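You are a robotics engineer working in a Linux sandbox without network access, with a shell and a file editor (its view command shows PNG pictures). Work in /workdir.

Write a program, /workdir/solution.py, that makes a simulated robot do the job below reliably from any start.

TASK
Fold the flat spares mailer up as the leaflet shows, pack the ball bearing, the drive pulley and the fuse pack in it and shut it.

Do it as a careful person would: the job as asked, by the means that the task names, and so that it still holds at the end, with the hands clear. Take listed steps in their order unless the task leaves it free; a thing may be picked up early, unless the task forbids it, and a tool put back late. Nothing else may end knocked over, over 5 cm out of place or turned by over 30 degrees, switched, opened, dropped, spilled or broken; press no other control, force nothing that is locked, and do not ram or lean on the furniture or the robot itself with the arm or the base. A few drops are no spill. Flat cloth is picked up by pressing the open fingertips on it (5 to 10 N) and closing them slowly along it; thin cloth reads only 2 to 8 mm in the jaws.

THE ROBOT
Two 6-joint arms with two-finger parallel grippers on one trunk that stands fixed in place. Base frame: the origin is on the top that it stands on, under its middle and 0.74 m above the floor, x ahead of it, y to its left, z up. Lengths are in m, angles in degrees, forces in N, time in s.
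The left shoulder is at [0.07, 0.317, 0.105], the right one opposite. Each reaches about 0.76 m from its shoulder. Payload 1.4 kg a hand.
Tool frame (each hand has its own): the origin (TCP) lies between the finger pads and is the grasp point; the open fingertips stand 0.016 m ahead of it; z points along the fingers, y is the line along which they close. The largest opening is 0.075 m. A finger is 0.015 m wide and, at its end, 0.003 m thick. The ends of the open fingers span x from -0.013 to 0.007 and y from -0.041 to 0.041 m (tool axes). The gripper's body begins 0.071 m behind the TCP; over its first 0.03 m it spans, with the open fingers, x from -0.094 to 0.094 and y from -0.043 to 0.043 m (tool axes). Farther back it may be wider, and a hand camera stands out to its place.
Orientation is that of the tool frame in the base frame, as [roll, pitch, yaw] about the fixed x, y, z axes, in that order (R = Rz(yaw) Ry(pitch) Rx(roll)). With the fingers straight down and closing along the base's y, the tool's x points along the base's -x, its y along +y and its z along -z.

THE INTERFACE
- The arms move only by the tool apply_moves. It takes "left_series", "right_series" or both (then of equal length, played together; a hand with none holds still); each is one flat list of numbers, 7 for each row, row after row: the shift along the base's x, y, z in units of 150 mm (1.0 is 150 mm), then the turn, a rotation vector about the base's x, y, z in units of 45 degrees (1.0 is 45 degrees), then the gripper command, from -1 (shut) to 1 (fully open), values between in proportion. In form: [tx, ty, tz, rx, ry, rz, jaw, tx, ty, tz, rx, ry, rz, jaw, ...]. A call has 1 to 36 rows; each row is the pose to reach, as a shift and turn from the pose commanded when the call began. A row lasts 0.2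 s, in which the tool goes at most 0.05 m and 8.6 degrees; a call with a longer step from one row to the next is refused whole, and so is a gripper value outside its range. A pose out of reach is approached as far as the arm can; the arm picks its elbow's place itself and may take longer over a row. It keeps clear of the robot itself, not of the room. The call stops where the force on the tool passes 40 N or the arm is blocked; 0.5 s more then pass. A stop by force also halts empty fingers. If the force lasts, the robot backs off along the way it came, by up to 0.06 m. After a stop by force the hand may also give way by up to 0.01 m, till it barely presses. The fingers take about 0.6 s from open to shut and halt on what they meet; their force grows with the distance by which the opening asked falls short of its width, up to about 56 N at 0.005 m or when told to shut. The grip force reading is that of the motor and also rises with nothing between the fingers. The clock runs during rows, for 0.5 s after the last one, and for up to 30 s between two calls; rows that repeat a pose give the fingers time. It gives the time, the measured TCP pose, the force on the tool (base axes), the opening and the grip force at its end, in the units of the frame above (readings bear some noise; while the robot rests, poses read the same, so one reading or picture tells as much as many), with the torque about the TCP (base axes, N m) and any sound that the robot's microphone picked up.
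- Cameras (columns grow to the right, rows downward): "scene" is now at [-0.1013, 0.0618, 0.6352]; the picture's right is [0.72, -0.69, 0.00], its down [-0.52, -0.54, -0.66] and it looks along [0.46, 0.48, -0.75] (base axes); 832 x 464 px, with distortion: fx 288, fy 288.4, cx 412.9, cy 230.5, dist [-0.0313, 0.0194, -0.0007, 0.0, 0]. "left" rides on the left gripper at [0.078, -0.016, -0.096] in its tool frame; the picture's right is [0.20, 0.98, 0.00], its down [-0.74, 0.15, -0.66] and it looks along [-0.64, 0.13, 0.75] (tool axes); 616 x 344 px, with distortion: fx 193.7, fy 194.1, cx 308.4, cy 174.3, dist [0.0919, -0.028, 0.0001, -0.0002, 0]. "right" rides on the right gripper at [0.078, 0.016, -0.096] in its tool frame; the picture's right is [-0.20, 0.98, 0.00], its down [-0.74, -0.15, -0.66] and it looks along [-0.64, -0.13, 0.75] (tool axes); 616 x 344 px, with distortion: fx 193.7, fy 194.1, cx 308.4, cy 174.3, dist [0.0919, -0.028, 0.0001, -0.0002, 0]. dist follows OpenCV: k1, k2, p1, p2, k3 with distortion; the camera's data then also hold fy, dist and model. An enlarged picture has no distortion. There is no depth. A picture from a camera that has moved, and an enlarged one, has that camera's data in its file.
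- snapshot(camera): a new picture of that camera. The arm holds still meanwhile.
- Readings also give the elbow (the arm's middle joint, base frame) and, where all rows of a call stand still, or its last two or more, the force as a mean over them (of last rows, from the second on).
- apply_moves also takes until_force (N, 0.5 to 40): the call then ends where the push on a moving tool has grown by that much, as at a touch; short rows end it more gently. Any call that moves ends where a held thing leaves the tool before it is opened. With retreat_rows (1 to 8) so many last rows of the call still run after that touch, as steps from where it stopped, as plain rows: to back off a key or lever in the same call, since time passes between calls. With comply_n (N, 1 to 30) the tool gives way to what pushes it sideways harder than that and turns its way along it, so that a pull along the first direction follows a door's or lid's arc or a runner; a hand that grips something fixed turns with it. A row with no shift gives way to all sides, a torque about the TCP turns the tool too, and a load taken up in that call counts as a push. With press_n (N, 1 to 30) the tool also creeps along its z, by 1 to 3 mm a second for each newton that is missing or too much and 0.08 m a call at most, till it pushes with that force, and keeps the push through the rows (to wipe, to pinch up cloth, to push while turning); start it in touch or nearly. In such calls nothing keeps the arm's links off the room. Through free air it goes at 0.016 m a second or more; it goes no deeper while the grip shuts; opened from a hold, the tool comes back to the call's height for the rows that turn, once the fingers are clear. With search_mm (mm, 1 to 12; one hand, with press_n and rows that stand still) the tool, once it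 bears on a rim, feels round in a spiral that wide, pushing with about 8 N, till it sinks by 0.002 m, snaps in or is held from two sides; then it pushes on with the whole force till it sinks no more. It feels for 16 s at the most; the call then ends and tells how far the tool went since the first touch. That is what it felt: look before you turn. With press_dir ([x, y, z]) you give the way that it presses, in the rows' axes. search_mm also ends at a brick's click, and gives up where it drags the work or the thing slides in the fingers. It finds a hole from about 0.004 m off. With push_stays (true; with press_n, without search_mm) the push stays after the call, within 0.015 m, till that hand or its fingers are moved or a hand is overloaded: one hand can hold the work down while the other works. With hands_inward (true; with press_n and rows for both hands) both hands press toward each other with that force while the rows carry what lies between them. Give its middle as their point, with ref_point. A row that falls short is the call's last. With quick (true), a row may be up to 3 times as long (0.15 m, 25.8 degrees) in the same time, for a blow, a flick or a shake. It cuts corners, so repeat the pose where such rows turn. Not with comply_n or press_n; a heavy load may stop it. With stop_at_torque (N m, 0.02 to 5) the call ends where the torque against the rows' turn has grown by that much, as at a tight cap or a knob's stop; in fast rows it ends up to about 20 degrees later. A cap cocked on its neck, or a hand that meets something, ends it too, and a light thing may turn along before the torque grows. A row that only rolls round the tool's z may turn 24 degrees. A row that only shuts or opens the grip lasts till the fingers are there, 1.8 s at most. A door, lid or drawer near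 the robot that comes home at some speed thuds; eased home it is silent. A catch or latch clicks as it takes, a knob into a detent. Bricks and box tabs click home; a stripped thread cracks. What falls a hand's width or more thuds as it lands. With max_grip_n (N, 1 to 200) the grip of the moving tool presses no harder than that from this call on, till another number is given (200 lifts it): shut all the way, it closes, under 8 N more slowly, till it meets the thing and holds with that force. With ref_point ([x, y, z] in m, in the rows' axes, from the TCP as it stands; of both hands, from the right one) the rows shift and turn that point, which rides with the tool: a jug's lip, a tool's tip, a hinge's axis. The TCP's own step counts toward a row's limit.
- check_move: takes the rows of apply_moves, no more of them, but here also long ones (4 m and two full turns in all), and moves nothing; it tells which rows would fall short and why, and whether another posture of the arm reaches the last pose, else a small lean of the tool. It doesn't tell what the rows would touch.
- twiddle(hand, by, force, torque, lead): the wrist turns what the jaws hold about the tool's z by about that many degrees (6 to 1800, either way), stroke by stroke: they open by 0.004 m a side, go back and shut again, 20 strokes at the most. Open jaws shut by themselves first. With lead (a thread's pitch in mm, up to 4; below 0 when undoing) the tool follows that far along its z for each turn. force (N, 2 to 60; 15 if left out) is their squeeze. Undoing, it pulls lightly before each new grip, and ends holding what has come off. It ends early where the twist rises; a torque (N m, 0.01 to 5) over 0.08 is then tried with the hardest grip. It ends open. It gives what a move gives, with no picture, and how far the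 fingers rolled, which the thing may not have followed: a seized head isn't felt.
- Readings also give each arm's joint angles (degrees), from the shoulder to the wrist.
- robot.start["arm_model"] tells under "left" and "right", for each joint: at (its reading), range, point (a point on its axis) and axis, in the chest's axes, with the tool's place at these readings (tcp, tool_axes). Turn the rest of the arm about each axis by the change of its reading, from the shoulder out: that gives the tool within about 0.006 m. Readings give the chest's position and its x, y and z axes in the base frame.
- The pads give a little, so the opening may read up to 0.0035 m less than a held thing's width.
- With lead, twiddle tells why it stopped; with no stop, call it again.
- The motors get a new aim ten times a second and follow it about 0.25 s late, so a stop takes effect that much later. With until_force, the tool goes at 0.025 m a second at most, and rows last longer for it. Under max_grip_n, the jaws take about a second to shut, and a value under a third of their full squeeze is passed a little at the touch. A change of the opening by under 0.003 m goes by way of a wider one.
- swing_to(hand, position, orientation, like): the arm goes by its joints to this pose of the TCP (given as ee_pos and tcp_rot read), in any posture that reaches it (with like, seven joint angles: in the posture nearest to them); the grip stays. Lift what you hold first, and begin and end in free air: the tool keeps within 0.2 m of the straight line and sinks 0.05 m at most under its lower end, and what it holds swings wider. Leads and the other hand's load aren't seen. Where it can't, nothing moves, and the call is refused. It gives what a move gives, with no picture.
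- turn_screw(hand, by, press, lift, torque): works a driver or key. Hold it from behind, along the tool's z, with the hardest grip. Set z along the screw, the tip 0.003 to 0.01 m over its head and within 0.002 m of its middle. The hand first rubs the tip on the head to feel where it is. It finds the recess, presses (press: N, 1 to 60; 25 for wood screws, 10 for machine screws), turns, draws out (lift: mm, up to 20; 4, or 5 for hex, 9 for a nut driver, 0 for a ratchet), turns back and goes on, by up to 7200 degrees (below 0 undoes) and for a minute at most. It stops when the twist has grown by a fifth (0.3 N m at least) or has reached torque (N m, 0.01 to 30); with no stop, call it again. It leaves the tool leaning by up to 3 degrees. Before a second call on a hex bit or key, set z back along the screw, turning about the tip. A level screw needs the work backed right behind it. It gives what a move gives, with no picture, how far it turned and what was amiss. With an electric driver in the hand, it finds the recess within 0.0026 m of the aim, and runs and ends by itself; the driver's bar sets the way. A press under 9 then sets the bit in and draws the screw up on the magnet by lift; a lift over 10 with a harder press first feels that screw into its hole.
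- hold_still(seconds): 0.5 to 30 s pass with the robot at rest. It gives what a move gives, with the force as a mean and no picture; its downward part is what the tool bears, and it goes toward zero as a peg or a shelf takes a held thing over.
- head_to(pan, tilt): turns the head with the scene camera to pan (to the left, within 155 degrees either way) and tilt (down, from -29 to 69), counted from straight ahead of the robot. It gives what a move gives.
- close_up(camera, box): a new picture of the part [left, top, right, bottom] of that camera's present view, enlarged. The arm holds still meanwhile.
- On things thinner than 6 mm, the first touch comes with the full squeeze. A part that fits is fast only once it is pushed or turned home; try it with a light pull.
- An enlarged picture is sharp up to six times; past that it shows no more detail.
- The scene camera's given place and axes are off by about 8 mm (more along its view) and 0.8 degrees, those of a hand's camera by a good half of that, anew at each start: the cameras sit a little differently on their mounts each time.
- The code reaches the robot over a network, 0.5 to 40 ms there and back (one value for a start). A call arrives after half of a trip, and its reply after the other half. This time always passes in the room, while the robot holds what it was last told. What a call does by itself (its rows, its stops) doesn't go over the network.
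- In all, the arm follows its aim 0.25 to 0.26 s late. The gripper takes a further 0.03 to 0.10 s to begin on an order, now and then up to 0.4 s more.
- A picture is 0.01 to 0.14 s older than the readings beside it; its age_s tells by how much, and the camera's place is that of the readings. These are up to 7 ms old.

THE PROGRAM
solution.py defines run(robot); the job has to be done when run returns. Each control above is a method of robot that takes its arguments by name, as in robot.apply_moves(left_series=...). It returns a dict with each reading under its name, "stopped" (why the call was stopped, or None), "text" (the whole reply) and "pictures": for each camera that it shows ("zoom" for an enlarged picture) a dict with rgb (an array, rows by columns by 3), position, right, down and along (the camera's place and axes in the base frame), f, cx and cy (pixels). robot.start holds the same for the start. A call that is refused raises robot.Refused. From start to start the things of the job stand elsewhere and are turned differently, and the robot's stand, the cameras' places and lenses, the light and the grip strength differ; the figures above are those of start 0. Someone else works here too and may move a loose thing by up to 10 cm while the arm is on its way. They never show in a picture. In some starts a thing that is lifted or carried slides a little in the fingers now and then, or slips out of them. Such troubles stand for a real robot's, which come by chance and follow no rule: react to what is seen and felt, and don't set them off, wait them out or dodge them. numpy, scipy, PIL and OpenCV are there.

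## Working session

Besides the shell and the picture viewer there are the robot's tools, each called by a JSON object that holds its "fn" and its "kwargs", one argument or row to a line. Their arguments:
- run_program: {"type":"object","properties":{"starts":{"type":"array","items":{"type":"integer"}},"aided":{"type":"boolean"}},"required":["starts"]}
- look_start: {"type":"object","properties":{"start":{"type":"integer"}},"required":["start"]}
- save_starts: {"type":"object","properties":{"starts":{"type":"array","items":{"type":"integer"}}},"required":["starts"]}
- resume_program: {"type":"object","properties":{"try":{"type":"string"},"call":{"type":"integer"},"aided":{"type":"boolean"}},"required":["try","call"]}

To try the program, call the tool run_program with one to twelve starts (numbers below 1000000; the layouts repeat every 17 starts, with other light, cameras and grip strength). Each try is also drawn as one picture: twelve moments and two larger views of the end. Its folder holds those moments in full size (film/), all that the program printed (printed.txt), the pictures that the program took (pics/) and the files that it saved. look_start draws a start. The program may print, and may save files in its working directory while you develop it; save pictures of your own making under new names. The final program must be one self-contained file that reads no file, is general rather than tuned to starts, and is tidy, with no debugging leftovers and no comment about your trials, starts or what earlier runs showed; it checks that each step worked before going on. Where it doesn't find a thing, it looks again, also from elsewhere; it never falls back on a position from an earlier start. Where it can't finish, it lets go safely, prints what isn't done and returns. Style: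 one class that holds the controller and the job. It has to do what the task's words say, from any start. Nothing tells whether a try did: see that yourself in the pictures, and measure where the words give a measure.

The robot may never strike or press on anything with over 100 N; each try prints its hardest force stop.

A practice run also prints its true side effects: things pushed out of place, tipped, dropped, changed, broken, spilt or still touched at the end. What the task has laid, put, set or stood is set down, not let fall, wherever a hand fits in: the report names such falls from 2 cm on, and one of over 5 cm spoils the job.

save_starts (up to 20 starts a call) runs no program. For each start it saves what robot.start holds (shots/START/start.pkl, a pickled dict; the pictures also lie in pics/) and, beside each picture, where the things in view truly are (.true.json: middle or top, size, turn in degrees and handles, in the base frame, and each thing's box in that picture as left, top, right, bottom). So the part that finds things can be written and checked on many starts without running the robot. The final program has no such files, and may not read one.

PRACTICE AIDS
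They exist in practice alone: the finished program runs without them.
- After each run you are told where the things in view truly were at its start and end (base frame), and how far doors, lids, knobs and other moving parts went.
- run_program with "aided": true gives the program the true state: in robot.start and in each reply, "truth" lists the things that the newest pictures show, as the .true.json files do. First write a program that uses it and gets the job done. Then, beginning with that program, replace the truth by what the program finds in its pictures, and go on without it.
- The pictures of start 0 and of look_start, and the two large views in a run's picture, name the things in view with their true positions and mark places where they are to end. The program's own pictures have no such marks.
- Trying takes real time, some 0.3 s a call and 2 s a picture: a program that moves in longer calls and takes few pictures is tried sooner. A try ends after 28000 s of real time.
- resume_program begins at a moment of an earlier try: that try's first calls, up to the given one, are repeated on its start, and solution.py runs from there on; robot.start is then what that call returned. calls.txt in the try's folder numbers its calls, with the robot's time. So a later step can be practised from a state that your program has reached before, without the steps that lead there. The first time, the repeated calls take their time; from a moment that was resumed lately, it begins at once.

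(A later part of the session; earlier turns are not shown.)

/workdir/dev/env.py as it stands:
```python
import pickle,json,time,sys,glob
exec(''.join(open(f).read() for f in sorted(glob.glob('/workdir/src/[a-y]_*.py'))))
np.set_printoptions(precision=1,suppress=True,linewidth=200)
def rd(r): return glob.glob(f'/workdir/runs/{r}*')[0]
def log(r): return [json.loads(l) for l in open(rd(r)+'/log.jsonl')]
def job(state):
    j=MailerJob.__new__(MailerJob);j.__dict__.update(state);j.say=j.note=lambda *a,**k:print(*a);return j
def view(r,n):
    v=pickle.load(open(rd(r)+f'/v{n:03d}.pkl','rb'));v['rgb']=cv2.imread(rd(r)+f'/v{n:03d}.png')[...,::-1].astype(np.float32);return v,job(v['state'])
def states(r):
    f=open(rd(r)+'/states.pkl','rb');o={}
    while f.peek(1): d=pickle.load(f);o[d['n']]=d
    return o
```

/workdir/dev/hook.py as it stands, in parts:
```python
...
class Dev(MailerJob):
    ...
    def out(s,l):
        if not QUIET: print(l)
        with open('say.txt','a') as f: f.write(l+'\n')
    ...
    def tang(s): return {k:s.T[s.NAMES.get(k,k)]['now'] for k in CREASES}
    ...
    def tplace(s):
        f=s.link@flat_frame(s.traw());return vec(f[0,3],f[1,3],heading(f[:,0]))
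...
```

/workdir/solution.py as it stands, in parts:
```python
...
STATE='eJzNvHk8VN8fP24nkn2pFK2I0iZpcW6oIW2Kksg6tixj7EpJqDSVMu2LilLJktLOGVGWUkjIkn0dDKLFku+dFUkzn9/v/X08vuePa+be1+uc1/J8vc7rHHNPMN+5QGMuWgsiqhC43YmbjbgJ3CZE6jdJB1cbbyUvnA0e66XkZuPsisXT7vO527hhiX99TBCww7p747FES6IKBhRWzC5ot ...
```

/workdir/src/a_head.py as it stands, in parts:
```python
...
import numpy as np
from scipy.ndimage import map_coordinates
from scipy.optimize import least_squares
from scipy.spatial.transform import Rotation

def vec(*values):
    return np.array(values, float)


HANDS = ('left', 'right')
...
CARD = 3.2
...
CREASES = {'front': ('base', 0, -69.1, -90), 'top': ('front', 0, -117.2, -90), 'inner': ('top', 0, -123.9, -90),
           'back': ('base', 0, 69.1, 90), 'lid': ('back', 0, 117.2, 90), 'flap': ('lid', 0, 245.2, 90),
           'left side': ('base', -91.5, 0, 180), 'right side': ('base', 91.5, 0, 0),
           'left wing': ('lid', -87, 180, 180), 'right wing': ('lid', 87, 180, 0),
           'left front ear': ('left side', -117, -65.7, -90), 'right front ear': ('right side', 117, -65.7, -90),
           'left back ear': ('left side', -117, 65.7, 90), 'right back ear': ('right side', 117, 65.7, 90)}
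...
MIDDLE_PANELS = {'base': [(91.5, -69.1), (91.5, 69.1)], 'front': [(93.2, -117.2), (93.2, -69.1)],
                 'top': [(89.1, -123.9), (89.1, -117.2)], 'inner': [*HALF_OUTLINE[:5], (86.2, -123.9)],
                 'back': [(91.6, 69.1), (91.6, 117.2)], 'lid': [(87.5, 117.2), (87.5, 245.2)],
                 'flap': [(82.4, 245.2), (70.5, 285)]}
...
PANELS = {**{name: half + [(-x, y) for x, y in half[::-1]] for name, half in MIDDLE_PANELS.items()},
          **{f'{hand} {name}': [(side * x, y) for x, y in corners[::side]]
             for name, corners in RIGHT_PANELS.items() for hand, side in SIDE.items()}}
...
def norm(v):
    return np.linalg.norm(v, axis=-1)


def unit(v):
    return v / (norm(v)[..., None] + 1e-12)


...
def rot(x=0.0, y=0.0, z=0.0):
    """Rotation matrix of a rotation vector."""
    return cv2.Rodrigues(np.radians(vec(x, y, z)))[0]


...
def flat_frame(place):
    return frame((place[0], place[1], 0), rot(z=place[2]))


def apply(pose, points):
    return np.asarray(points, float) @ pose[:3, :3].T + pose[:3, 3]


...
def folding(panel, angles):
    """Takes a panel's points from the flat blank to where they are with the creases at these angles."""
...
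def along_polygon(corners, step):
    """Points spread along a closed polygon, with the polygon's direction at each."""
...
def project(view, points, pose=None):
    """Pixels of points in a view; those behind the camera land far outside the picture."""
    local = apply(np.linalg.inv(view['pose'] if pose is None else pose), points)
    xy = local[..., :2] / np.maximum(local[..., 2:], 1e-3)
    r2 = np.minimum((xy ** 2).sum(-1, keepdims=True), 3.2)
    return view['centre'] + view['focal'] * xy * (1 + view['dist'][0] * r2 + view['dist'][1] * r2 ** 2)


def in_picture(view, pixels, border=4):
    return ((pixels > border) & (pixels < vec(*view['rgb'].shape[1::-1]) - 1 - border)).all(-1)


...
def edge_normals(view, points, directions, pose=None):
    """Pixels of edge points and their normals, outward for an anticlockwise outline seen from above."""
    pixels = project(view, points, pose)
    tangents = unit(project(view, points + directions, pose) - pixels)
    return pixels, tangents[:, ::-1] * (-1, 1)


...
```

View /workdir/view/a.png

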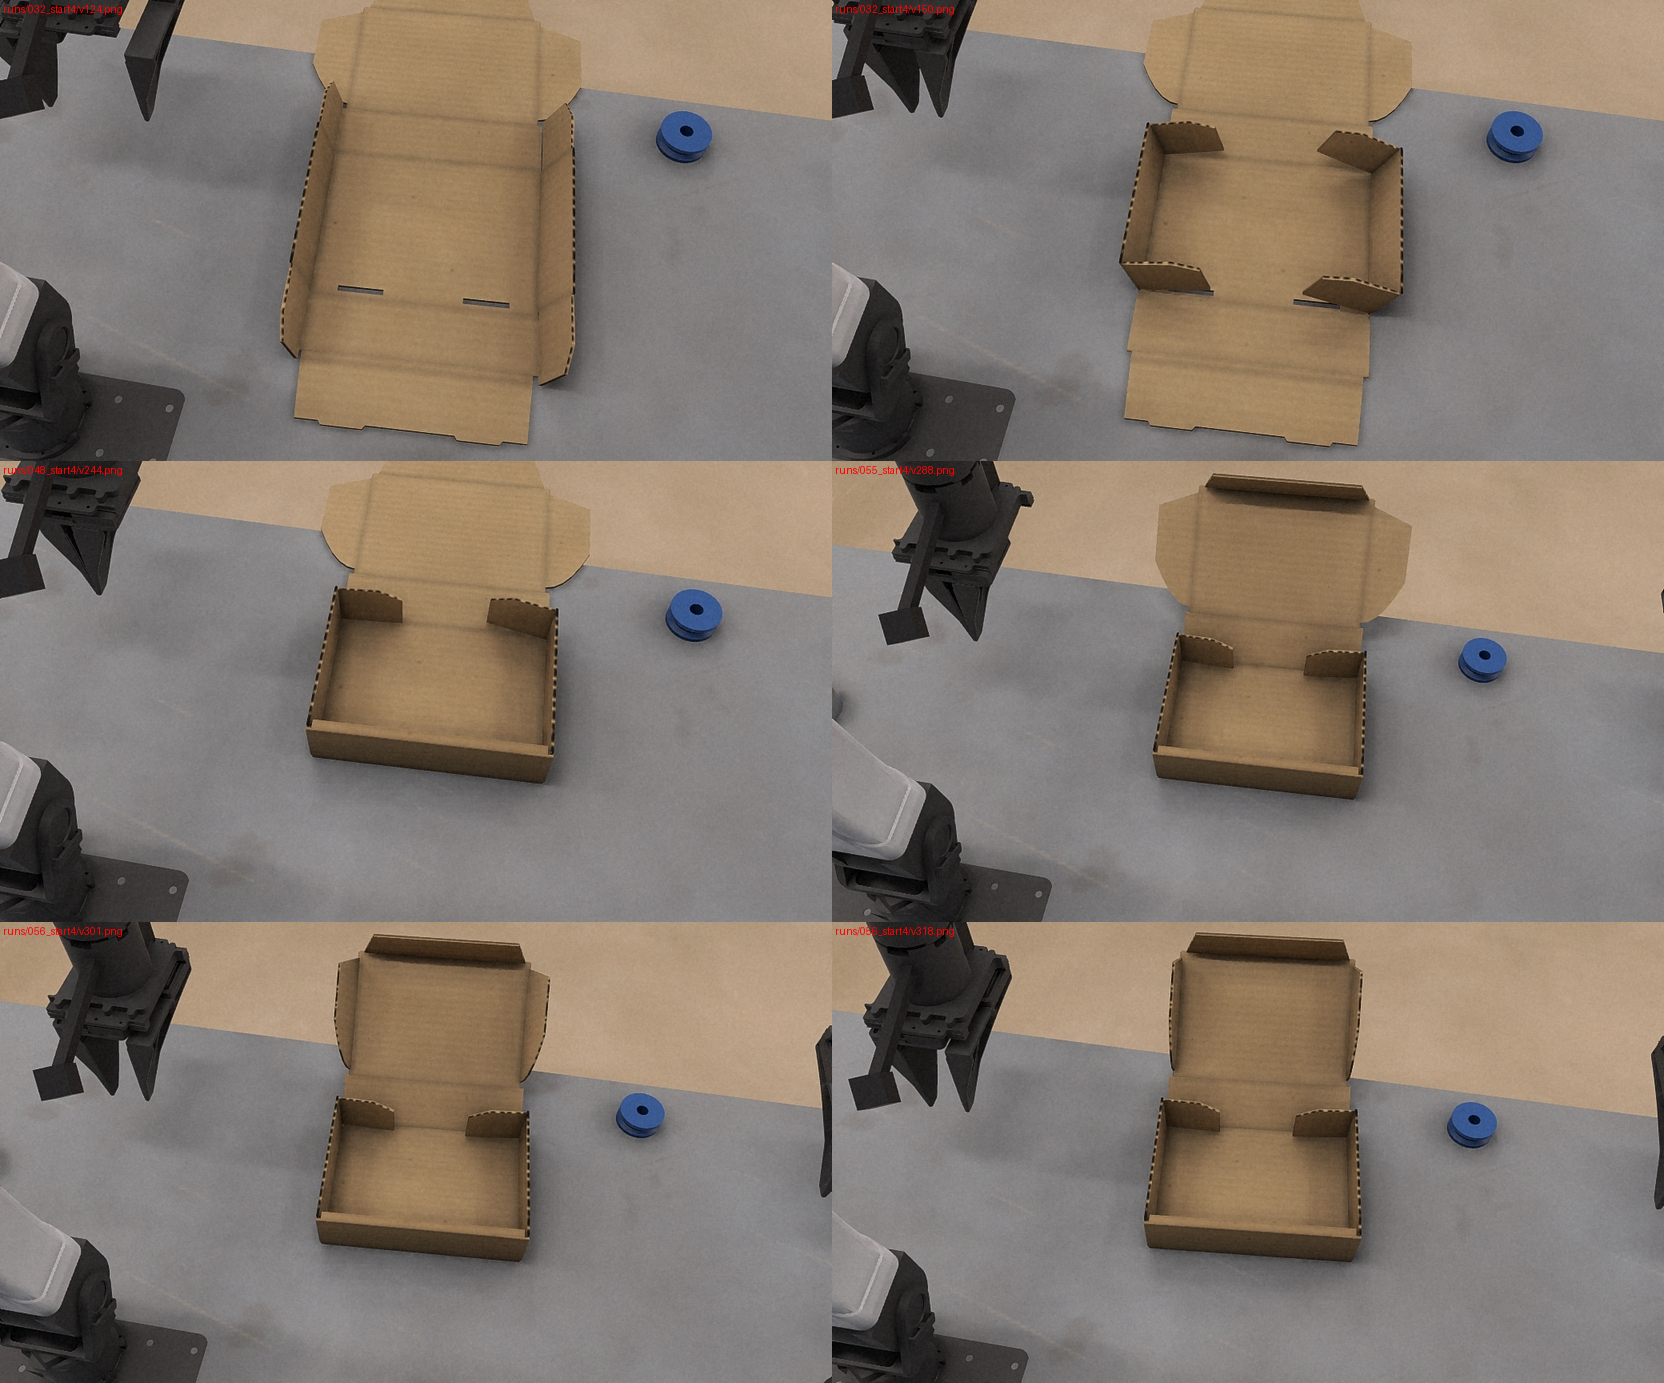

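```bash
cd /workdir && cat > src/a_track.py <<'EOF'
def panel_edges(name):
    """Points and directions along a panel's cut edges, in the flat blank."""
    points, directions = along_polygon(np.array([(x, y, CARD / 2) for x, y in PANELS[name]]), 4)
    cut = np.ones(len(points), bool)
    for child, (parent, x, y, outward) in CREASES.items():
        if name in (child, parent):
            cut &= abs((points - (x, y, 0)) @ rot(z=outward)[:, 0]) > 0.8
    if name == 'base':
        return points, directions, cut, np.zeros(len(points), bool)
    _, x, y, outward = CREASES[name]
    return points, directions, cut, abs((points - (x, y, 0)) @ rot(z=outward)[:, 0]) < 0.8


EDGES = {name: panel_edges(name) for name in PANELS}
HULLS = {name: ConvexHull(corners).equations for name, corners in PANELS.items()}


def mailer_edges(angles, eye, hide=True):
    """The mailer's edges as seen from `eye`, in the box frame: points, directions and which are in sight."""
    poses = {name: folding(name, angles) for name in PANELS}
    eyes = {name: (eye - pose[:3, 3]) @ pose[:3, :3] for name, pose in poses.items()}
    parts = []
    for name, (points, directions, cut, crease) in EDGES.items():
        outward, angle = directions @ rot(z=90), angles.get(name, 0)
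        shows_cut = ((eyes[name] - points) * outward).sum(1, keepdims=True) > 0
        face = np.where(shows_cut, 0, vec(0, 0, np.sign(eyes[name][2])))
        corner = outward * np.sin(np.radians(angle / 2)) - (0, 0, np.cos(np.radians(angle / 2)))
        parts.append((apply(poses[name], points + CARD / 2 * np.where(crease[:, None], corner, face)),
                      directions @ poses[name][:3, :3].T, cut | crease & (angle > 30), np.full(len(points), name)))
    points, directions, seen, owners = map(np.concatenate, zip(*parts))
    for name, pose in poses.items() if hide else ():
        local = (points - pose[:3, 3]) @ pose[:3, :3]
        depth = (CARD / 2 - local[:, 2]) * np.sign(eyes[name][2])
        crossing = local + (eyes[name] - local) * (depth / (abs(depth) + abs(eyes[name][2])))[:, None]
        inside = (crossing[:, :2] @ HULLS[name][:, :2].T + HULLS[name][:, 2]).max(1) < 0
        seen &= ~(inside & (depth > 0.3) & (owners != name))
    return points, directions, seen, owners


def edge_maps(view):
    """How clearly the picture shows an edge, from 0 to 1, for eight headings of its normal."""
    light = np.log(cv2.GaussianBlur(view['rgb'], (0, 0), 1) + 25)
    light = np.dstack([light.mean(-1), 1.5 * (light[..., 0] - light[..., 2])])
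    down, right = np.gradient(light, axis=(0, 1))
    power = np.array([cv2.GaussianBlur(((right * np.cos(a) + down * np.sin(a)) ** 2).sum(-1), (0, 0), 1.3)
                      for a in np.arange(8) * np.pi / 8])
    return (power / (power + max(10 * np.median(power), 3e-4))).astype(np.float32), power


def normal_bins(normals):
    return np.round(np.arctan2(normals[:, 1], normals[:, 0]) * 8 / np.pi).astype(int) % 8


def fit_mailer(view, place, angles, ranges, slide=36):
    """Fits the part-folded mailer's place and creases to a picture.

    The creases in `ranges` are searched between their bounds, the others are only trimmed. Gives
    the place, the angles and, for each panel, the share of its edges that the picture bears out.
    """
    sharp, power = edge_maps(view)
    soft = np.array([cv2.GaussianBlur(layer, (0, 0), 2.5) for layer in sharp])
    size = vec(*sharp.shape[:0:-1]) - 1

    def edges_in_view(place, angles):
        camera = np.linalg.inv(flat_frame(place)) @ view['pose']
        points, directions, seen, owners = mailer_edges(angles, camera[:3, 3])
        pixels, normals = edge_normals(view, points, directions, camera)
        weights = seen * in_picture(view, pixels) * norm(project(view, points + directions, camera) - pixels)
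        return points, pixels, normals, weights, owners

    def support(pixels, normals, weights):
        columns, rows = np.moveaxis(np.round(pixels.clip(0, size)).astype(int), -1, 0)
        return (soft[normal_bins(normals), rows, columns] - 0.4) @ weights

    def best_place(place, angles, slide, step):
        points, _, normals, weights, _ = edges_in_view(place, angles)
        used, steps = weights > 0, np.arange(-slide, slide + 0.1, step)
        shifts = np.array([(x, y, 0) for x in steps for y in steps])
        scores = np.array([support(project(view, apply(flat_frame(place + (0, 0, turn)), points[used])
                                           + shifts[:, None]), normals[used], weights[used]) for turn in steps / 2.5])
        turn, shift = np.unravel_index(scores.argmax(), scores.shape)
        return place + shifts[shift] + (0, 0, steps[turn] / 2.5)

    angles = dict(angles)
    for reach, step in ((slide, 4), (8, 2)):
        place = best_place(place, angles, reach, step)
        for name, (low, high) in ranges.items():
            angles[name] = max(np.arange(low, high + 0.1, 2.5),
                               key=lambda angle: support(*edges_in_view(place, {**angles, name: angle})[1:4]))

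    first = x = np.append(place, list(angles.values()))
    spread = np.append((20, 20, 10), [20 if name in ranges else 4 for name in angles])
    for reach in (6, 4, 3):
        _, pixels, normals, weights, owners = edges_in_view(x[:3], dict(zip(angles, x[3:])))
        offsets = np.arange(-reach, reach + 0.1, 0.25)
        line = pixels[:, None] + offsets[:, None] * normals[:, None]
        where = [normal_bins(normals)[:, None] + 0 * offsets, line[..., 1], line[..., 0]]
        peaks = map_coordinates(power, where, order=1).argmax(1)
        clear = map_coordinates(sharp, where, order=1).max(1)
        good = (weights > 0) & (clear > 0.35) & (abs(offsets[peaks]) < reach)
        edges = pixels + offsets[peaks, None] * normals
        eye = apply(np.linalg.inv(flat_frame(x)), view['pose'][:3, 3])

        def misfit(x):
            points = apply(flat_frame(x), mailer_edges(dict(zip(angles, x[3:])), eye, hide=False)[0])
            gaps = ((project(view, points) - edges) * normals).sum(1) * np.sqrt(weights) * clear
            return np.append(gaps[good], 2 * (x - first) / spread)

        x = least_squares(misfit, x, loss='soft_l1', x_scale=spread, max_nfev=4).x
    borne = {name: (weights * (clear > 0.4))[owners == name].sum() / (weights[owners == name].sum() + 1e-6)
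             for name in PANELS}
    return x[:3], dict(zip(angles, x[3:])), {**borne, 'all': weights @ (clear > 0.4) / (weights.sum() + 1e-6)}


EOF
sed -i 's/^from scipy.spatial.transform import Rotation/from scipy.spatial import ConvexHull\nfrom scipy.spatial.transform import Rotation/' src/a_head.py
cat > dev/tv.py <<'EOF'
exec(open('/workdir/dev/env.py').read());STATE=None;exec(open('/workdir/dev/hook.py').read())
def draw(v,place,angles):
    im=cv2.resize(v['rgb'][...,::-1].astype(np.uint8),None,fx=2,fy=2)
    cam=np.linalg.inv(flat_frame(place))@v['pose'];p,_,seen,_=mailer_edges(angles,cam[:3,3]);px=project(v,p[seen],cam)*2+.5
    for q in px: cv2.circle(im,tuple(int(round(c)) for c in q),1,(0,255,0),-1)
    c=int(np.clip(px[:,0].mean(),400,im.shape[1]-400));return im[:,c-400:c+400]
short=lambda k:''.join(w[0] for w in k.split()) if ' ' in k else k
if __name__=='__main__':
    rs=np.random.RandomState(0);ims=[]
    S={h+' side':(0,120) for h in HANDS};E={f'{h} {e} ear':(-25,125) for h in HANDS for e in('front','back')};Wg={h+' wing':(0,125) for h in HANDS};B={'back':(0,95),'lid':(0,40),'flap':(0,130)}
    for r,n,rg in(('032',124,S),('032',150,{**{k:(55,100) for k in S},**E}),('048',244,{k:(50,125) for k in E if 'back' in k}),('055',288,B),('056',301,{'back':(20,60),**Wg}),('056',318,{'back':(20,60),**Wg})):
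        v,j=view(r,n);j.__class__=Dev;ta=j.tang();tp=j.tplace() if hasattr(j,'link') else j.place
        a={k:ta[k]+rs.randn()*(12 if k in rg else 2) for k in ta};t=time.time()
        p,a,b=fit_mailer(v,tp+rs.randn(3)*(12,12,4),a,rg)
        print(r,n,f'{time.time()-t:.1f}s',p-tp,f'{b["all"]:.2f}',' '.join(f'{short(k)}{a[k]-ta[k]:+.0f}({b[k]:.1f})' for k in a if k in rg or abs(a[k]-ta[k])>2))
        ims.append(draw(v,p,a))
    cv2.imwrite('/workdir/view/a.png',cv2.resize(np.vstack([np.hstack(ims[:3]),np.hstack(ims[3:])]),None,fx=.7,fy=.7,interpolation=cv2.INTER_AREA))
EOF
python3 dev/tv.py
```

```text
032 124 2.6s [ 0.1 -0.5  0.2] 0.99 front+2(0.7) top-2(1.0) inner-3(1.0) flap-2(1.0) ls-2(1.0) rs-0(1.0) lbe+2(1.0)
032 150 5.3s [ 0.5 -0.1  0.1] 1.00 inner-3(1.0) ls-1(1.0) rs+0(1.0) lfe-0(1.0) rfe+0(1.0) lbe+0(1.0) rbe-1(1.0)
048 244 2.0s [ 1.4  0.2 -0. ] 0.98 inner+2(0.8) lw-3(1.0) rw+3(1.0) lbe+4(1.0) rbe+3(1.0)
055 288 2.2s [ 1.1  0.2 -0. ] 0.99 inner-2(0.9) back-6(1.0) lid+4(0.0) flap+1(1.0) lbe-3(1.0)
056 301 2.6s [1.8 0.5 0. ] 0.98 top+2(1.0) back-12(1.0) lid+3(0.0) flap-4(1.0) lw-7(1.0) rw-8(1.0) lbe+3(1.0) rbe+3(1.0)
056 318 2.8s [ 1.8  0.2 -0.2] 0.99 top+3(1.0) back-8(1.0) lw-5(1.0) rw-5(1.0) lbe+3(1.0) rbe+2(1.0)
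```

View /workdir/view/a.png

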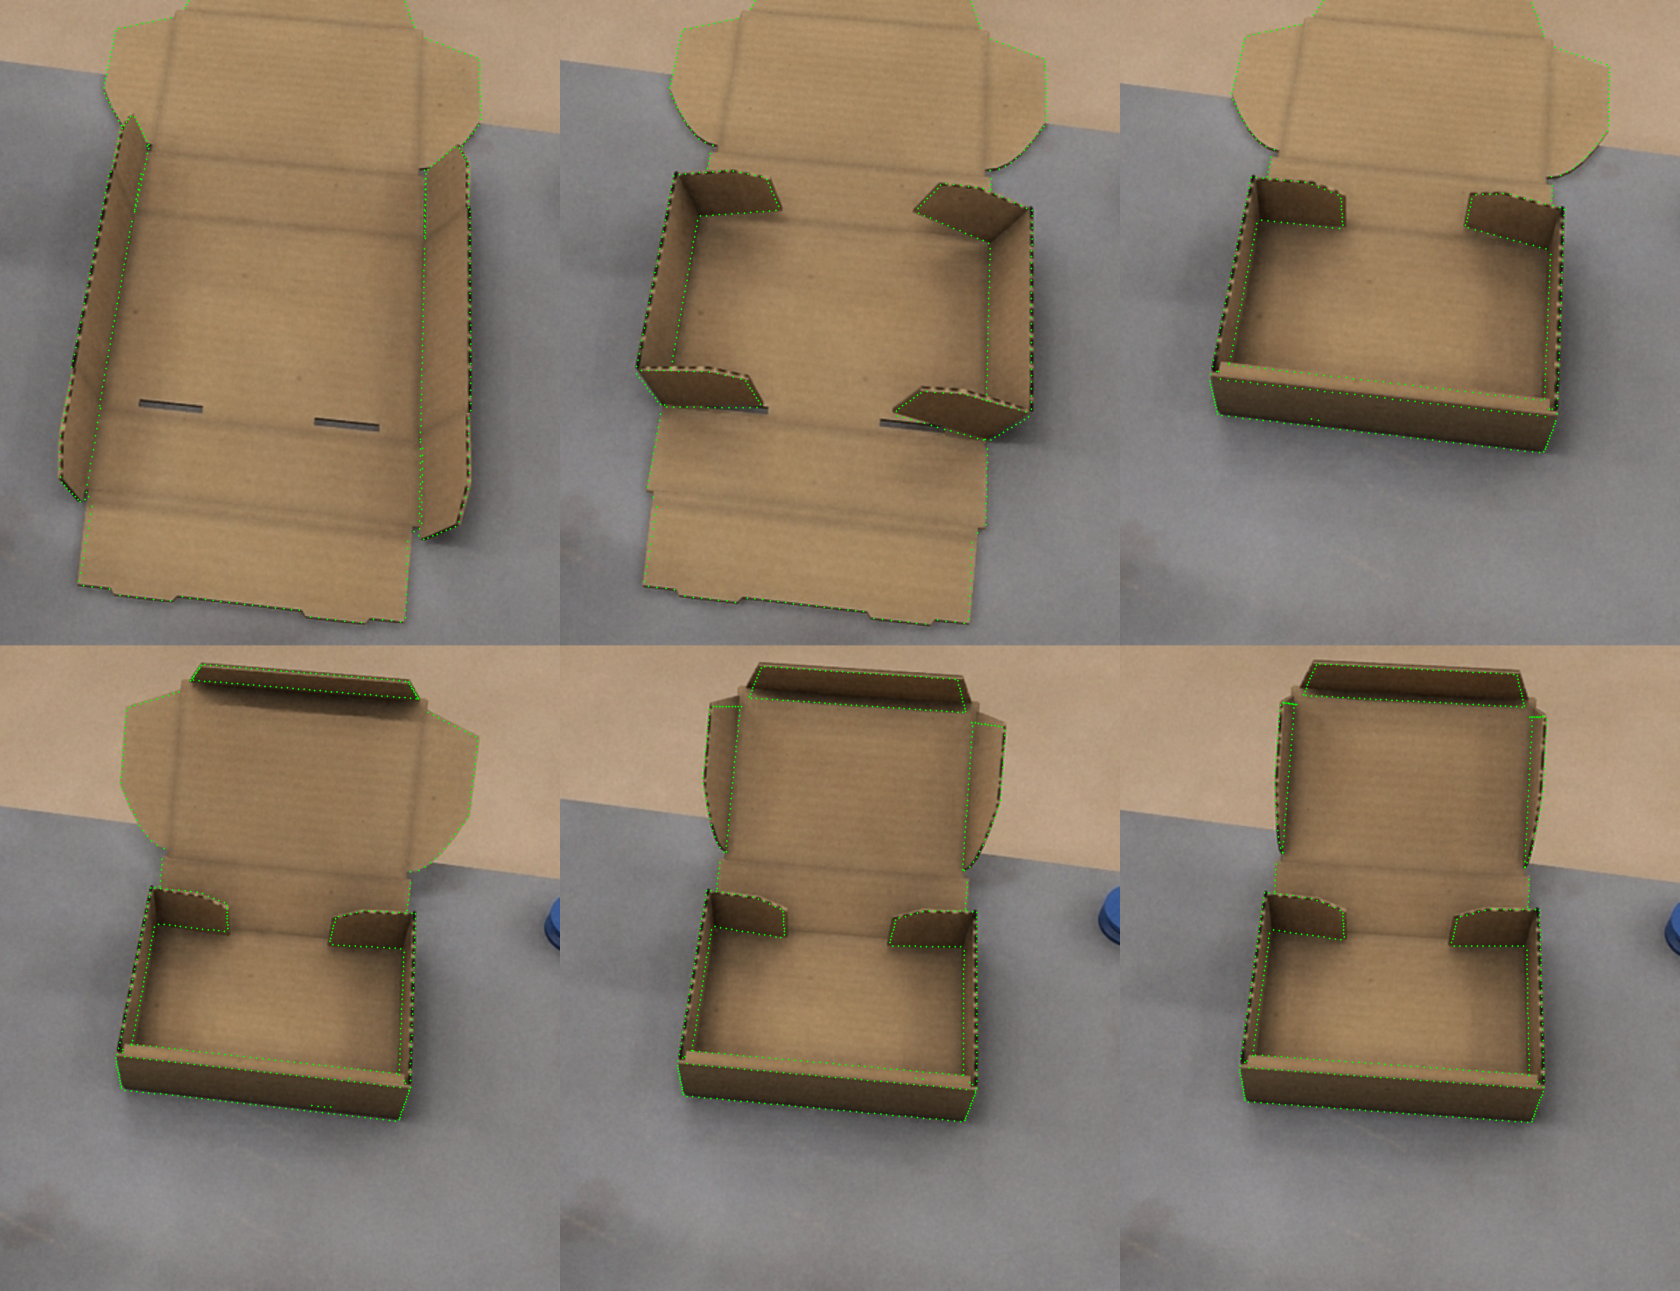

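```bash
cd /workdir && python3 - <<'EOF'
s=open('src/a_track.py').read()
s=s.replace("""        parts.append((apply(poses[name], points + CARD / 2 * np.where(crease[:, None], corner, face)),
                      directions @ poses[name][:3, :3].T, cut | crease & (angle > 30), np.full(len(points), name)))""",
"""        shows_crease = angle > 30 and min(eyes[name][2], eyes[CREASES[name][0]][2]) < 0
        parts.append((apply(poses[name], points + CARD / 2 * np.where(crease[:, None], corner, face)),
                      directions @ poses[name][:3, :3].T, cut | crease & shows_crease, np.full(len(points), name)))""")
s=s.replace("""    soft = np.array([cv2.GaussianBlur(layer, (0, 0), 2.5) for layer in sharp])
""","""    ridges = sharp * power / (maximum_filter(power, (1, 7, 7)) + 1e-9)
""")
s=s.replace("- 0.4) @ weights","- 0.2) @ weights")
s=s.replace("""    for reach, step in ((slide, 4), (8, 2)):
""","""    for reach, step in ((slide, 4), (6, 1.5)):
        soft = gaussian_filter(ridges, (0, 0.6 * step, 0.6 * step))
""")
open('src/a_track.py','w').write(s)
s=open('src/a_head.py').read().replace("import map_coordinates","import gaussian_filter, map_coordinates, maximum_filter");open('src/a_head.py','w').write(s)
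EOF
python3 dev/tv.py; python3 - <<'EOF'
__name__='x';exec(open('/workdir/dev/tv.py').read())
ims=[]
for r,n in(('055',288),('056',301),('056',318)):
    v,j=view(r,n);j.__class__=Dev;print({k:round(a) for k,a in j.tang().items() if k in('back','lid','flap')})
    ims.append(cv2.resize(draw(v,j.tplace(),j.tang())[:460,120:680],None,fx=1,fy=1))
cv2.imwrite('/workdir/view/b.png',np.hstack(ims))
EOF
```

```text
032 124 2.6s [ 0.1 -0.1  0.1] 1.00 inner-2(1.0) flap-2(1.0) ls-1(1.0) rs-1(1.0) lbe+2(1.0)
032 150 5.0s [ 0.5 -0.   0.1] 1.00 inner-3(1.0) ls-1(1.0) rs-0(1.0) lfe-0(1.0) rfe+0(1.0) lbe+0(1.0) rbe-1(1.0)
048 244 2.1s [ 1.9  0.1 -0. ] 0.98 top+3(1.0) inner+2(0.9) lw-3(1.0) lbe+3(1.0) rbe+3(1.0)
055 288 2.6s [ 1.6 -0.2  0. ] 0.98 inner-2(0.9) back+1(1.0) lid-4(0.0) flap+20(1.0) rfe-6(0.9) lbe+3(1.0) rbe+3(1.0)
056 301 2.9s [ 1.9 -0.2 -0.1] 0.98 back-7(1.0) lid+7(0.0) lw+28(1.0) rw+33(1.0) lbe+3(1.0) rbe+2(1.0)
056 318 2.9s [ 1.8 -0.1  0. ] 0.99 top+3(1.0) back-5(1.0) lid+4(0.0) flap+3(1.0) lw+16(1.0) rw-2(1.0) lbe+3(1.0) rbe+2(1.0)
{'back': 41, 'lid': 0, 'flap': 81}
{'back': 34, 'lid': -1, 'flap': 81}
{'back': 33, 'lid': -1, 'flap': 80}
```

View /workdir/view/b.png

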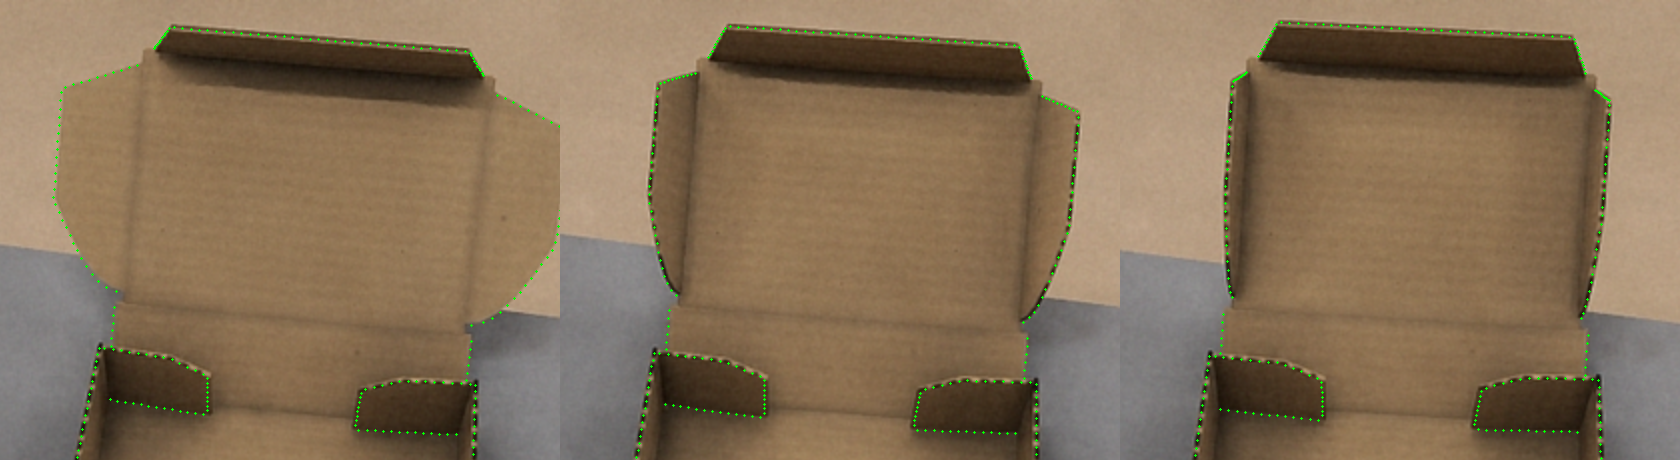

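```bash
cd /workdir && python3 - <<'EOF'
s=open('src/a_track.py').read()
s=s.replace("""        shows_crease = angle > 30 and min(eyes[name][2], eyes[CREASES[name][0]][2]) < 0
""","""        shows_crease = angle > 30 and min(unit(eyes[panel])[2] for panel in (name, CREASES[name][0])) < -0.3
""")
s=s.replace("shows_crease = angle > 30 and min","shows_crease = name in MIDDLE_PANELS and angle > 30 and min")
open('src/a_track.py','w').write(s)
s=open('dev/tv.py').read().replace("'back':(0,95),'lid':(0,40),'flap':(0,130)","'back':(0,60),'flap':(0,90)").replace("(0,125) for h in HANDS};B","(0,100) for h in HANDS};B");open('dev/tv.py','w').write(s)
EOF
python3 dev/tv.py; sed -i 's/RandomState(0)/RandomState(int(time.time())%999)/' dev/tv.py; python3 dev/tv.py
```

```text
032 124 2.2s [ 0.1 -0.1  0.1] 1.00 inner-2(1.0) flap-2(1.0) ls-1(1.0) rs-1(1.0) lbe+2(1.0)
032 150 3.8s [-0.2 -0.1  0.1] 1.00 inner-3(1.0) ls-1(1.0) rs-0(1.0) lfe+1(1.0) rfe+1(1.0) lbe-1(1.0) rbe-2(1.0)
048 244 1.9s [ 1.9  0.1 -0. ] 0.98 top+3(1.0) inner+2(0.9) lw-3(1.0) lbe+3(1.0) rbe+3(1.0)
055 288 2.2s [ 1.5 -0.2  0. ] 0.98 inner-2(0.9) back-1(1.0) flap+4(1.0) rfe-6(0.9) lbe+3(1.0) rbe+3(1.0)
056 301 2.6s [ 1.7  0.  -0. ] 0.97 back-3(1.0) lid+3(0.0) flap+3(1.0) lw-2(1.0) rw-2(1.0) lfe-6(0.9) rfe-6(0.9) lbe+3(1.0) rbe+2(1.0)
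056 318 2.5s [ 1.8  0.  -0. ] 0.99 top+3(1.0) back-4(1.0) lid+3(0.0) flap+3(1.0) lw-3(1.0) rw-2(1.0) lbe+3(1.0) rbe+2(1.0)
032 124 2.3s [ 0.7 -0.9  0.3] 0.99 ls-2(1.0) rs+0(1.0) rw-4(1.0) lbe+2(1.0)
032 150 4.3s [-0.3 -0.1  0.1] 1.00 inner-3(1.0) lid-2(0.0) ls-1(1.0) rs-0(1.0) lfe+1(1.0) rfe+1(1.0) lbe-1(1.0) rbe-2(1.0)
048 244 2.2s [ 1.8  0.1 -0. ] 0.98 top+3(1.0) inner-2(0.8) rfe-6(1.0) lbe+3(1.0) rbe+3(1.0)
055 288 1.8s [ 1.6 -0.2  0. ] 0.98 back-0(1.0) flap+5(1.0) rfe-6(0.9) lbe+3(1.0) rbe+3(1.0)
056 301 1.9s [1.7 0.  0. ] 0.97 top+3(1.0) back-2(1.0) lid+3(0.0) flap+4(1.0) lw-2(1.0) rw-2(1.0) lfe-6(0.9) rfe+3(1.0) lbe+3(1.0) rbe+2(1.0)
056 318 2.1s [ 1.7 -0.   0. ] 0.98 back-2(1.0) flap+4(1.0) lw-2(1.0) rw-2(1.0) lfe-7(0.9) rfe-6(0.9) lbe+2(1.0) rbe+2(1.0)
```

```bash
cd /workdir; for r in 032 038 042 043 044 045 047 048 055 056; do echo "== $r"; sed -n '/^def main/,/^QUIET/p' runs/${r}*/solution.py | grep -v '^QUIET' | grep -v '^$' | tail -n +2; done; for r in 043 044 047; do grep -v '>>' runs/${r}*/say.txt | cut -c1-700; done
```

```text
== 032
    s.tie()
    for h in ('right','left'):
        s.raise_side(h);s.pic();s.true();s.say(s.place)
    for h in ('right','left'):
        s.hold_down(OTHER[h],60,-10,10)
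        for e in (1,-1): s.fold_ear(h,e);s.say('done')
        s.rest();s.pic();s.true();s.say(s.place)
== 038
    s.rest();s.raise_front('right');s.say();s.rest('right');s.pic();s.true();s.say()
== 042
    h='right';side=1
    s.WATCH=('front','top','inner','left front ear','right front ear','left side')
    s.true()
    def grip(wall,roll,depth=26,f=0):
        s.angles.update(front=wall,top=min(12,roll/2))
        g=s.grip_pose('inner',roll-s.angles['top'],(side*60,-168.4+depth,CARD/2),(-0.7*side,1,0),(side,0,0))
        return dict(g,force=-f*s.panel('front')[:3,2])
    s.go(h,dict(grip(85,0),point=(0,0,0),jaw=10),dict(jaw=0,rows=4));s.say('pinched',h=h)
    s.trace(h,'inner',*[grip(85-0.5*r,r,f=min(5,r/10)) for r in range(20,101,20)])
    s.wait(5);s.say('over',h=h);s.pic()
    s.go(h,grip(40,75,f=2),grip(45,52),dict(jaw=25,rows=3),grip(45,52,-15));s.say('free',h=h)
== 043
    h='right';side=1;x=50
    s.WATCH=('front','top','inner','left front ear','right front ear','left side','right side')
    s.true()
    s.go(h,*s.lift(h,110),dict(to=s.at(x,-128,105),axes=s.hold(h,90,28),jaw=4,swing=True))
    s.hold_down(L,38,38,16,over=15,turn=90,lean=38)
    def sweep(front,top,inner,f,out):
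        pose=folding('inner',dict(front=front,top=top,inner=inner))
        _,y,z=apply(pose,(x,-158,-1));a=min(y-5,-71-out)
        return dict(to=s.at(x,(y-1+a)/2,z),jaw=y-1-a,speed=40,axes=s.hold(h,90,28),force=s.toward(*pose[:3,2])*f)
    s.SWEEP=[dict(front=88,top=r,inner=90) for r in range(0,90,15)]
    s.go(h,sweep(35,0,45,0,15))
    s.trace(h,'inner',*[sweep(*a) for a in [(50,2,58,1,15),(62,6,66,2,15),(72,9,76,3,15),(80,12,85,5,15),(85,16,90,7,15),(87,28,90,8,15),(88,40,90,8,12),(89,52,90,8,5),(90,65,90,5,0),(90,80,90,2,0)]])
    s.go(h,jaw=0,force=(0,0,0),rows=5);s.say('squeezed',h=h);s.pic();s.say()
== 044
    h='right';side=1;x=50
    s.WATCH=('front','top','inner','right front ear','left side','right side')
    def g(j,z,f=0): return dict(to=s.at(x,-71+j/2,z),jaw=j,force=(0,0,-f),rows=3)
    s.trace(h,'base',g(26,28,4),g(36,19,4),g(38,15,4),g(30,12,4),g(22,12,2),g(14,12),g(0,12),dict(rows=5))
    s.go(h,dict(jaw=30,to=s.at(x,-62,12),rows=3),*s.lift(h,80));s.say('free');s.wait(3);s.say()
== 045
    h='right';side=1;x=50
    s.WATCH=('front','top','inner','right front ear','left side','right side')
    def g(j,z,f=0): return dict(to=s.at(x,-65.7,z),jaw=j,force=(0,0,-f),rows=3)
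    s.trace(h,'base',g(0,8),dict(rows=5),g(16,8),g(16,30),g(0,30),dict(rows=5),g(16,30),g(24,30),g(40,30),g(40,70),g(0,70))
    s.say('free');s.wait(3);s.say()
== 047
    s.WATCH=('front','top','inner','left side')
    s.true();s.go('right',to=s.at(50,-65.7,10),jaw=0,force=(0,0,0),rows=4)
    s.go(L,*s.lift(L,70),dict(to=s.at(-45,-64,66),axes=s.hold(L,0,15),jaw=0,swing=True));s.anchor(L);s.settle(L)
    s.go(L,to=s.at(-45,-64,54),speed=20);s.say(h=HANDS)
    s.trace(L,'base',*[dict(to=s.at(-45,-64,52),force=(0,0,-f),rows=5) for f in(8,14,20,25,30)],dict(rows=15))
    s.trace('right','base',dict(jaw=12,rows=5),dict(jaw=0,rows=5),dict(jaw=14,rows=5),dict(jaw=0,rows=5))
== 048
    s.WATCH=('back','lid','right wing')
    s.go(L,*s.lift(L,80));s.go('right',jaw=30,rows=3);s.rest();s.pic();s.true();s.say('released')
    s.slip_under('right',100,168,axes=s.hold('right',0,55),jaw=0);s.true()
    s.hold_down(L,20,0,22);s.say()
    s.fold_wing('right');s.rest('right');s.pic(y1=250);s.say()
== 055
    s.WATCH=('back','lid','flap');R='right';s.true()
    s.slip_under(R,55,270,axes=s.hold(R,-15,56,75),jaw=OPEN,point=(0,-39,0));s.true()
    s.raise_back(R);s.rest();s.true();s.pic(y1=250);s.say()
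    if s.angles['flap']<50: return
    s.pinch_fold({h:s.wing_grip(h,h) for h in HANDS},24,88,6);s.rest();s.pic(y1=250);s.true();s.say()
    for h in HANDS:
        o=OTHER[h];via=W(to=s.at(SIDE[h]*90,100,150),axes=s.hold(h,0,35,0),swing=True)
        s.go(h,via);s.pinch_fold({h:s.wing_grip(h,o)},98,151,10);s.go(h,via);s.rest();s.true();s.say()
    s.pic(y1=250)
== 056
    s.WATCH=('back','lid','flap');R='right';s.true()
    for h in HANDS:
        s.fold_wing(h,h);s.rest(h);s.true();s.say()
    s.pic(y1=250)
    for h in HANDS:
        o=OTHER[h];via=W(to=s.at(SIDE[h]*90,60,150),axes=s.hold(h,0,35,0),swing=True)
        s.go(h,via);s.fold_wing(h,o);s.go(h,via);s.rest(h);s.true();s.say()
    s.pic(y1=250);s.say()
[213] 49,-150.1,-7.1 F3,-6,-3 58/1/53/89/90/77/79 ; 50,-142.2,-9.5 F3,-5,-3 75/2/60/89/90/77/79 ; 49,-133.5,-9.4 F-1,-2,5 85/4/69/89/90/77/79 ; 48,-128.5,-4.6 F-2,-3,9 89/4/81/89/90/77/79 ; 48,-126.2,0.7 F-0,-1,13 91/7/88/93/93/79/79 ; 48,-126.6,3.1 F1,0,18 91/7/94/92/92/80/80 ; 48,-130.5,7.3 F1,1,17 91/12/102/91/91/81/81 ; 49,-136.3,6.5 F4,1,18 90/14/107/90/90/82/82 ; 49,-139.7,6.0 F4,2,18 90/14/110/90/90/83/83 ; 50,-137.5,7.3 F6,0,18 90/14/115/90/90/83/83 ; | 278,46,1,-88,0 fw=90 iw=115 lfe=90 ls=83 rs=83 wt=14
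[214] squeezed r:[49.1 -64.1 42.7] F[8 -4 17] o16 | 278,46,1,-88,0 iw=120 ls=85 rs=85 wt=18
[215] | 278,46,1,-88,0
[215] end t= 528.8 | 278,46,1,-88,0
[221] 45,-57.5,36.6 o27 g7 F2,-7,0 90/14/121/90/85/85 ;216 47,-53.2,25.9 o36 g1 F1,-2,10 90/15/121/90/85/85 ;217 48,-51.8,15.0 o38 g5 F-1,-2,6 90/11/124/90/85/85 ;218 49,-54.1,9.0 o31 g17 F-3,5,1 90/20/127/90/86/86 ;219 49,-58.7,6.2 o23 g10 F-4,4,-1 90/36/124/90/87/87 ;220 | 279,46,2,-87,0 iw=121 ls=88 rs=88 wt=52
[221] FAILED stopped in row 3 (right hand): the held thing left the tool; the commanded pose is now the measured one l:[-38.2 37.8 7.] F[-1 1 5] o0 r:[49.5 -64. 6.2] F[1 -1 0] o14 | 279,46,2,-87,0
[221] end t= 537.2 | 279,46,2,-87,0
[228] l:[-42.5 -63.2 57.6] F[1 0 5] o0 r:[51.6 -68.3 9.4] F[1 1 -4] o9 | 278,43,4,-87,1 wt=59
[234] -44,-62.4,56.0 o0 g42 F0,1,11 90/60/120/88 ;229 -44,-62.9,56.3 o0 g42 F1,-0,18 90/60/120/88 ;230 -45,-65.0,53.5 o0 g42 F2,-2,21 90/60/119/88 ;231 -45,-66.1,53.1 o0 g41 F3,-1,27 90/60/119/88 ;232 -45,-66.9,53.2 o0 g42 F3,-1,31 90/61/119/88 ;233 -45,-67.0,53.2 o0 g42 F4,0,31 90/62/118/88 ;234 | 278,42,3,-87,1 iw=118 wt=62
[238] 50,-66.1,9.0 o12 g0 F1,-0,-4 90/69/109/88 ;235 50,-66.5,9.1 o8 g42 F0,-1,-1 90/72/108/89 ;236 50,-66.6,9.3 o20 g0 F1,0,-3 90/86/94/89 ;237 50,-66.7,9.4 o9 g23 F-0,0,-0 90/86/94/89 ;238 | 277,43,2,-88,0 iw=94 ls=89 rs=89 wt=86
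[238] end t= 582.3 | 277,43,2,-88,0
```

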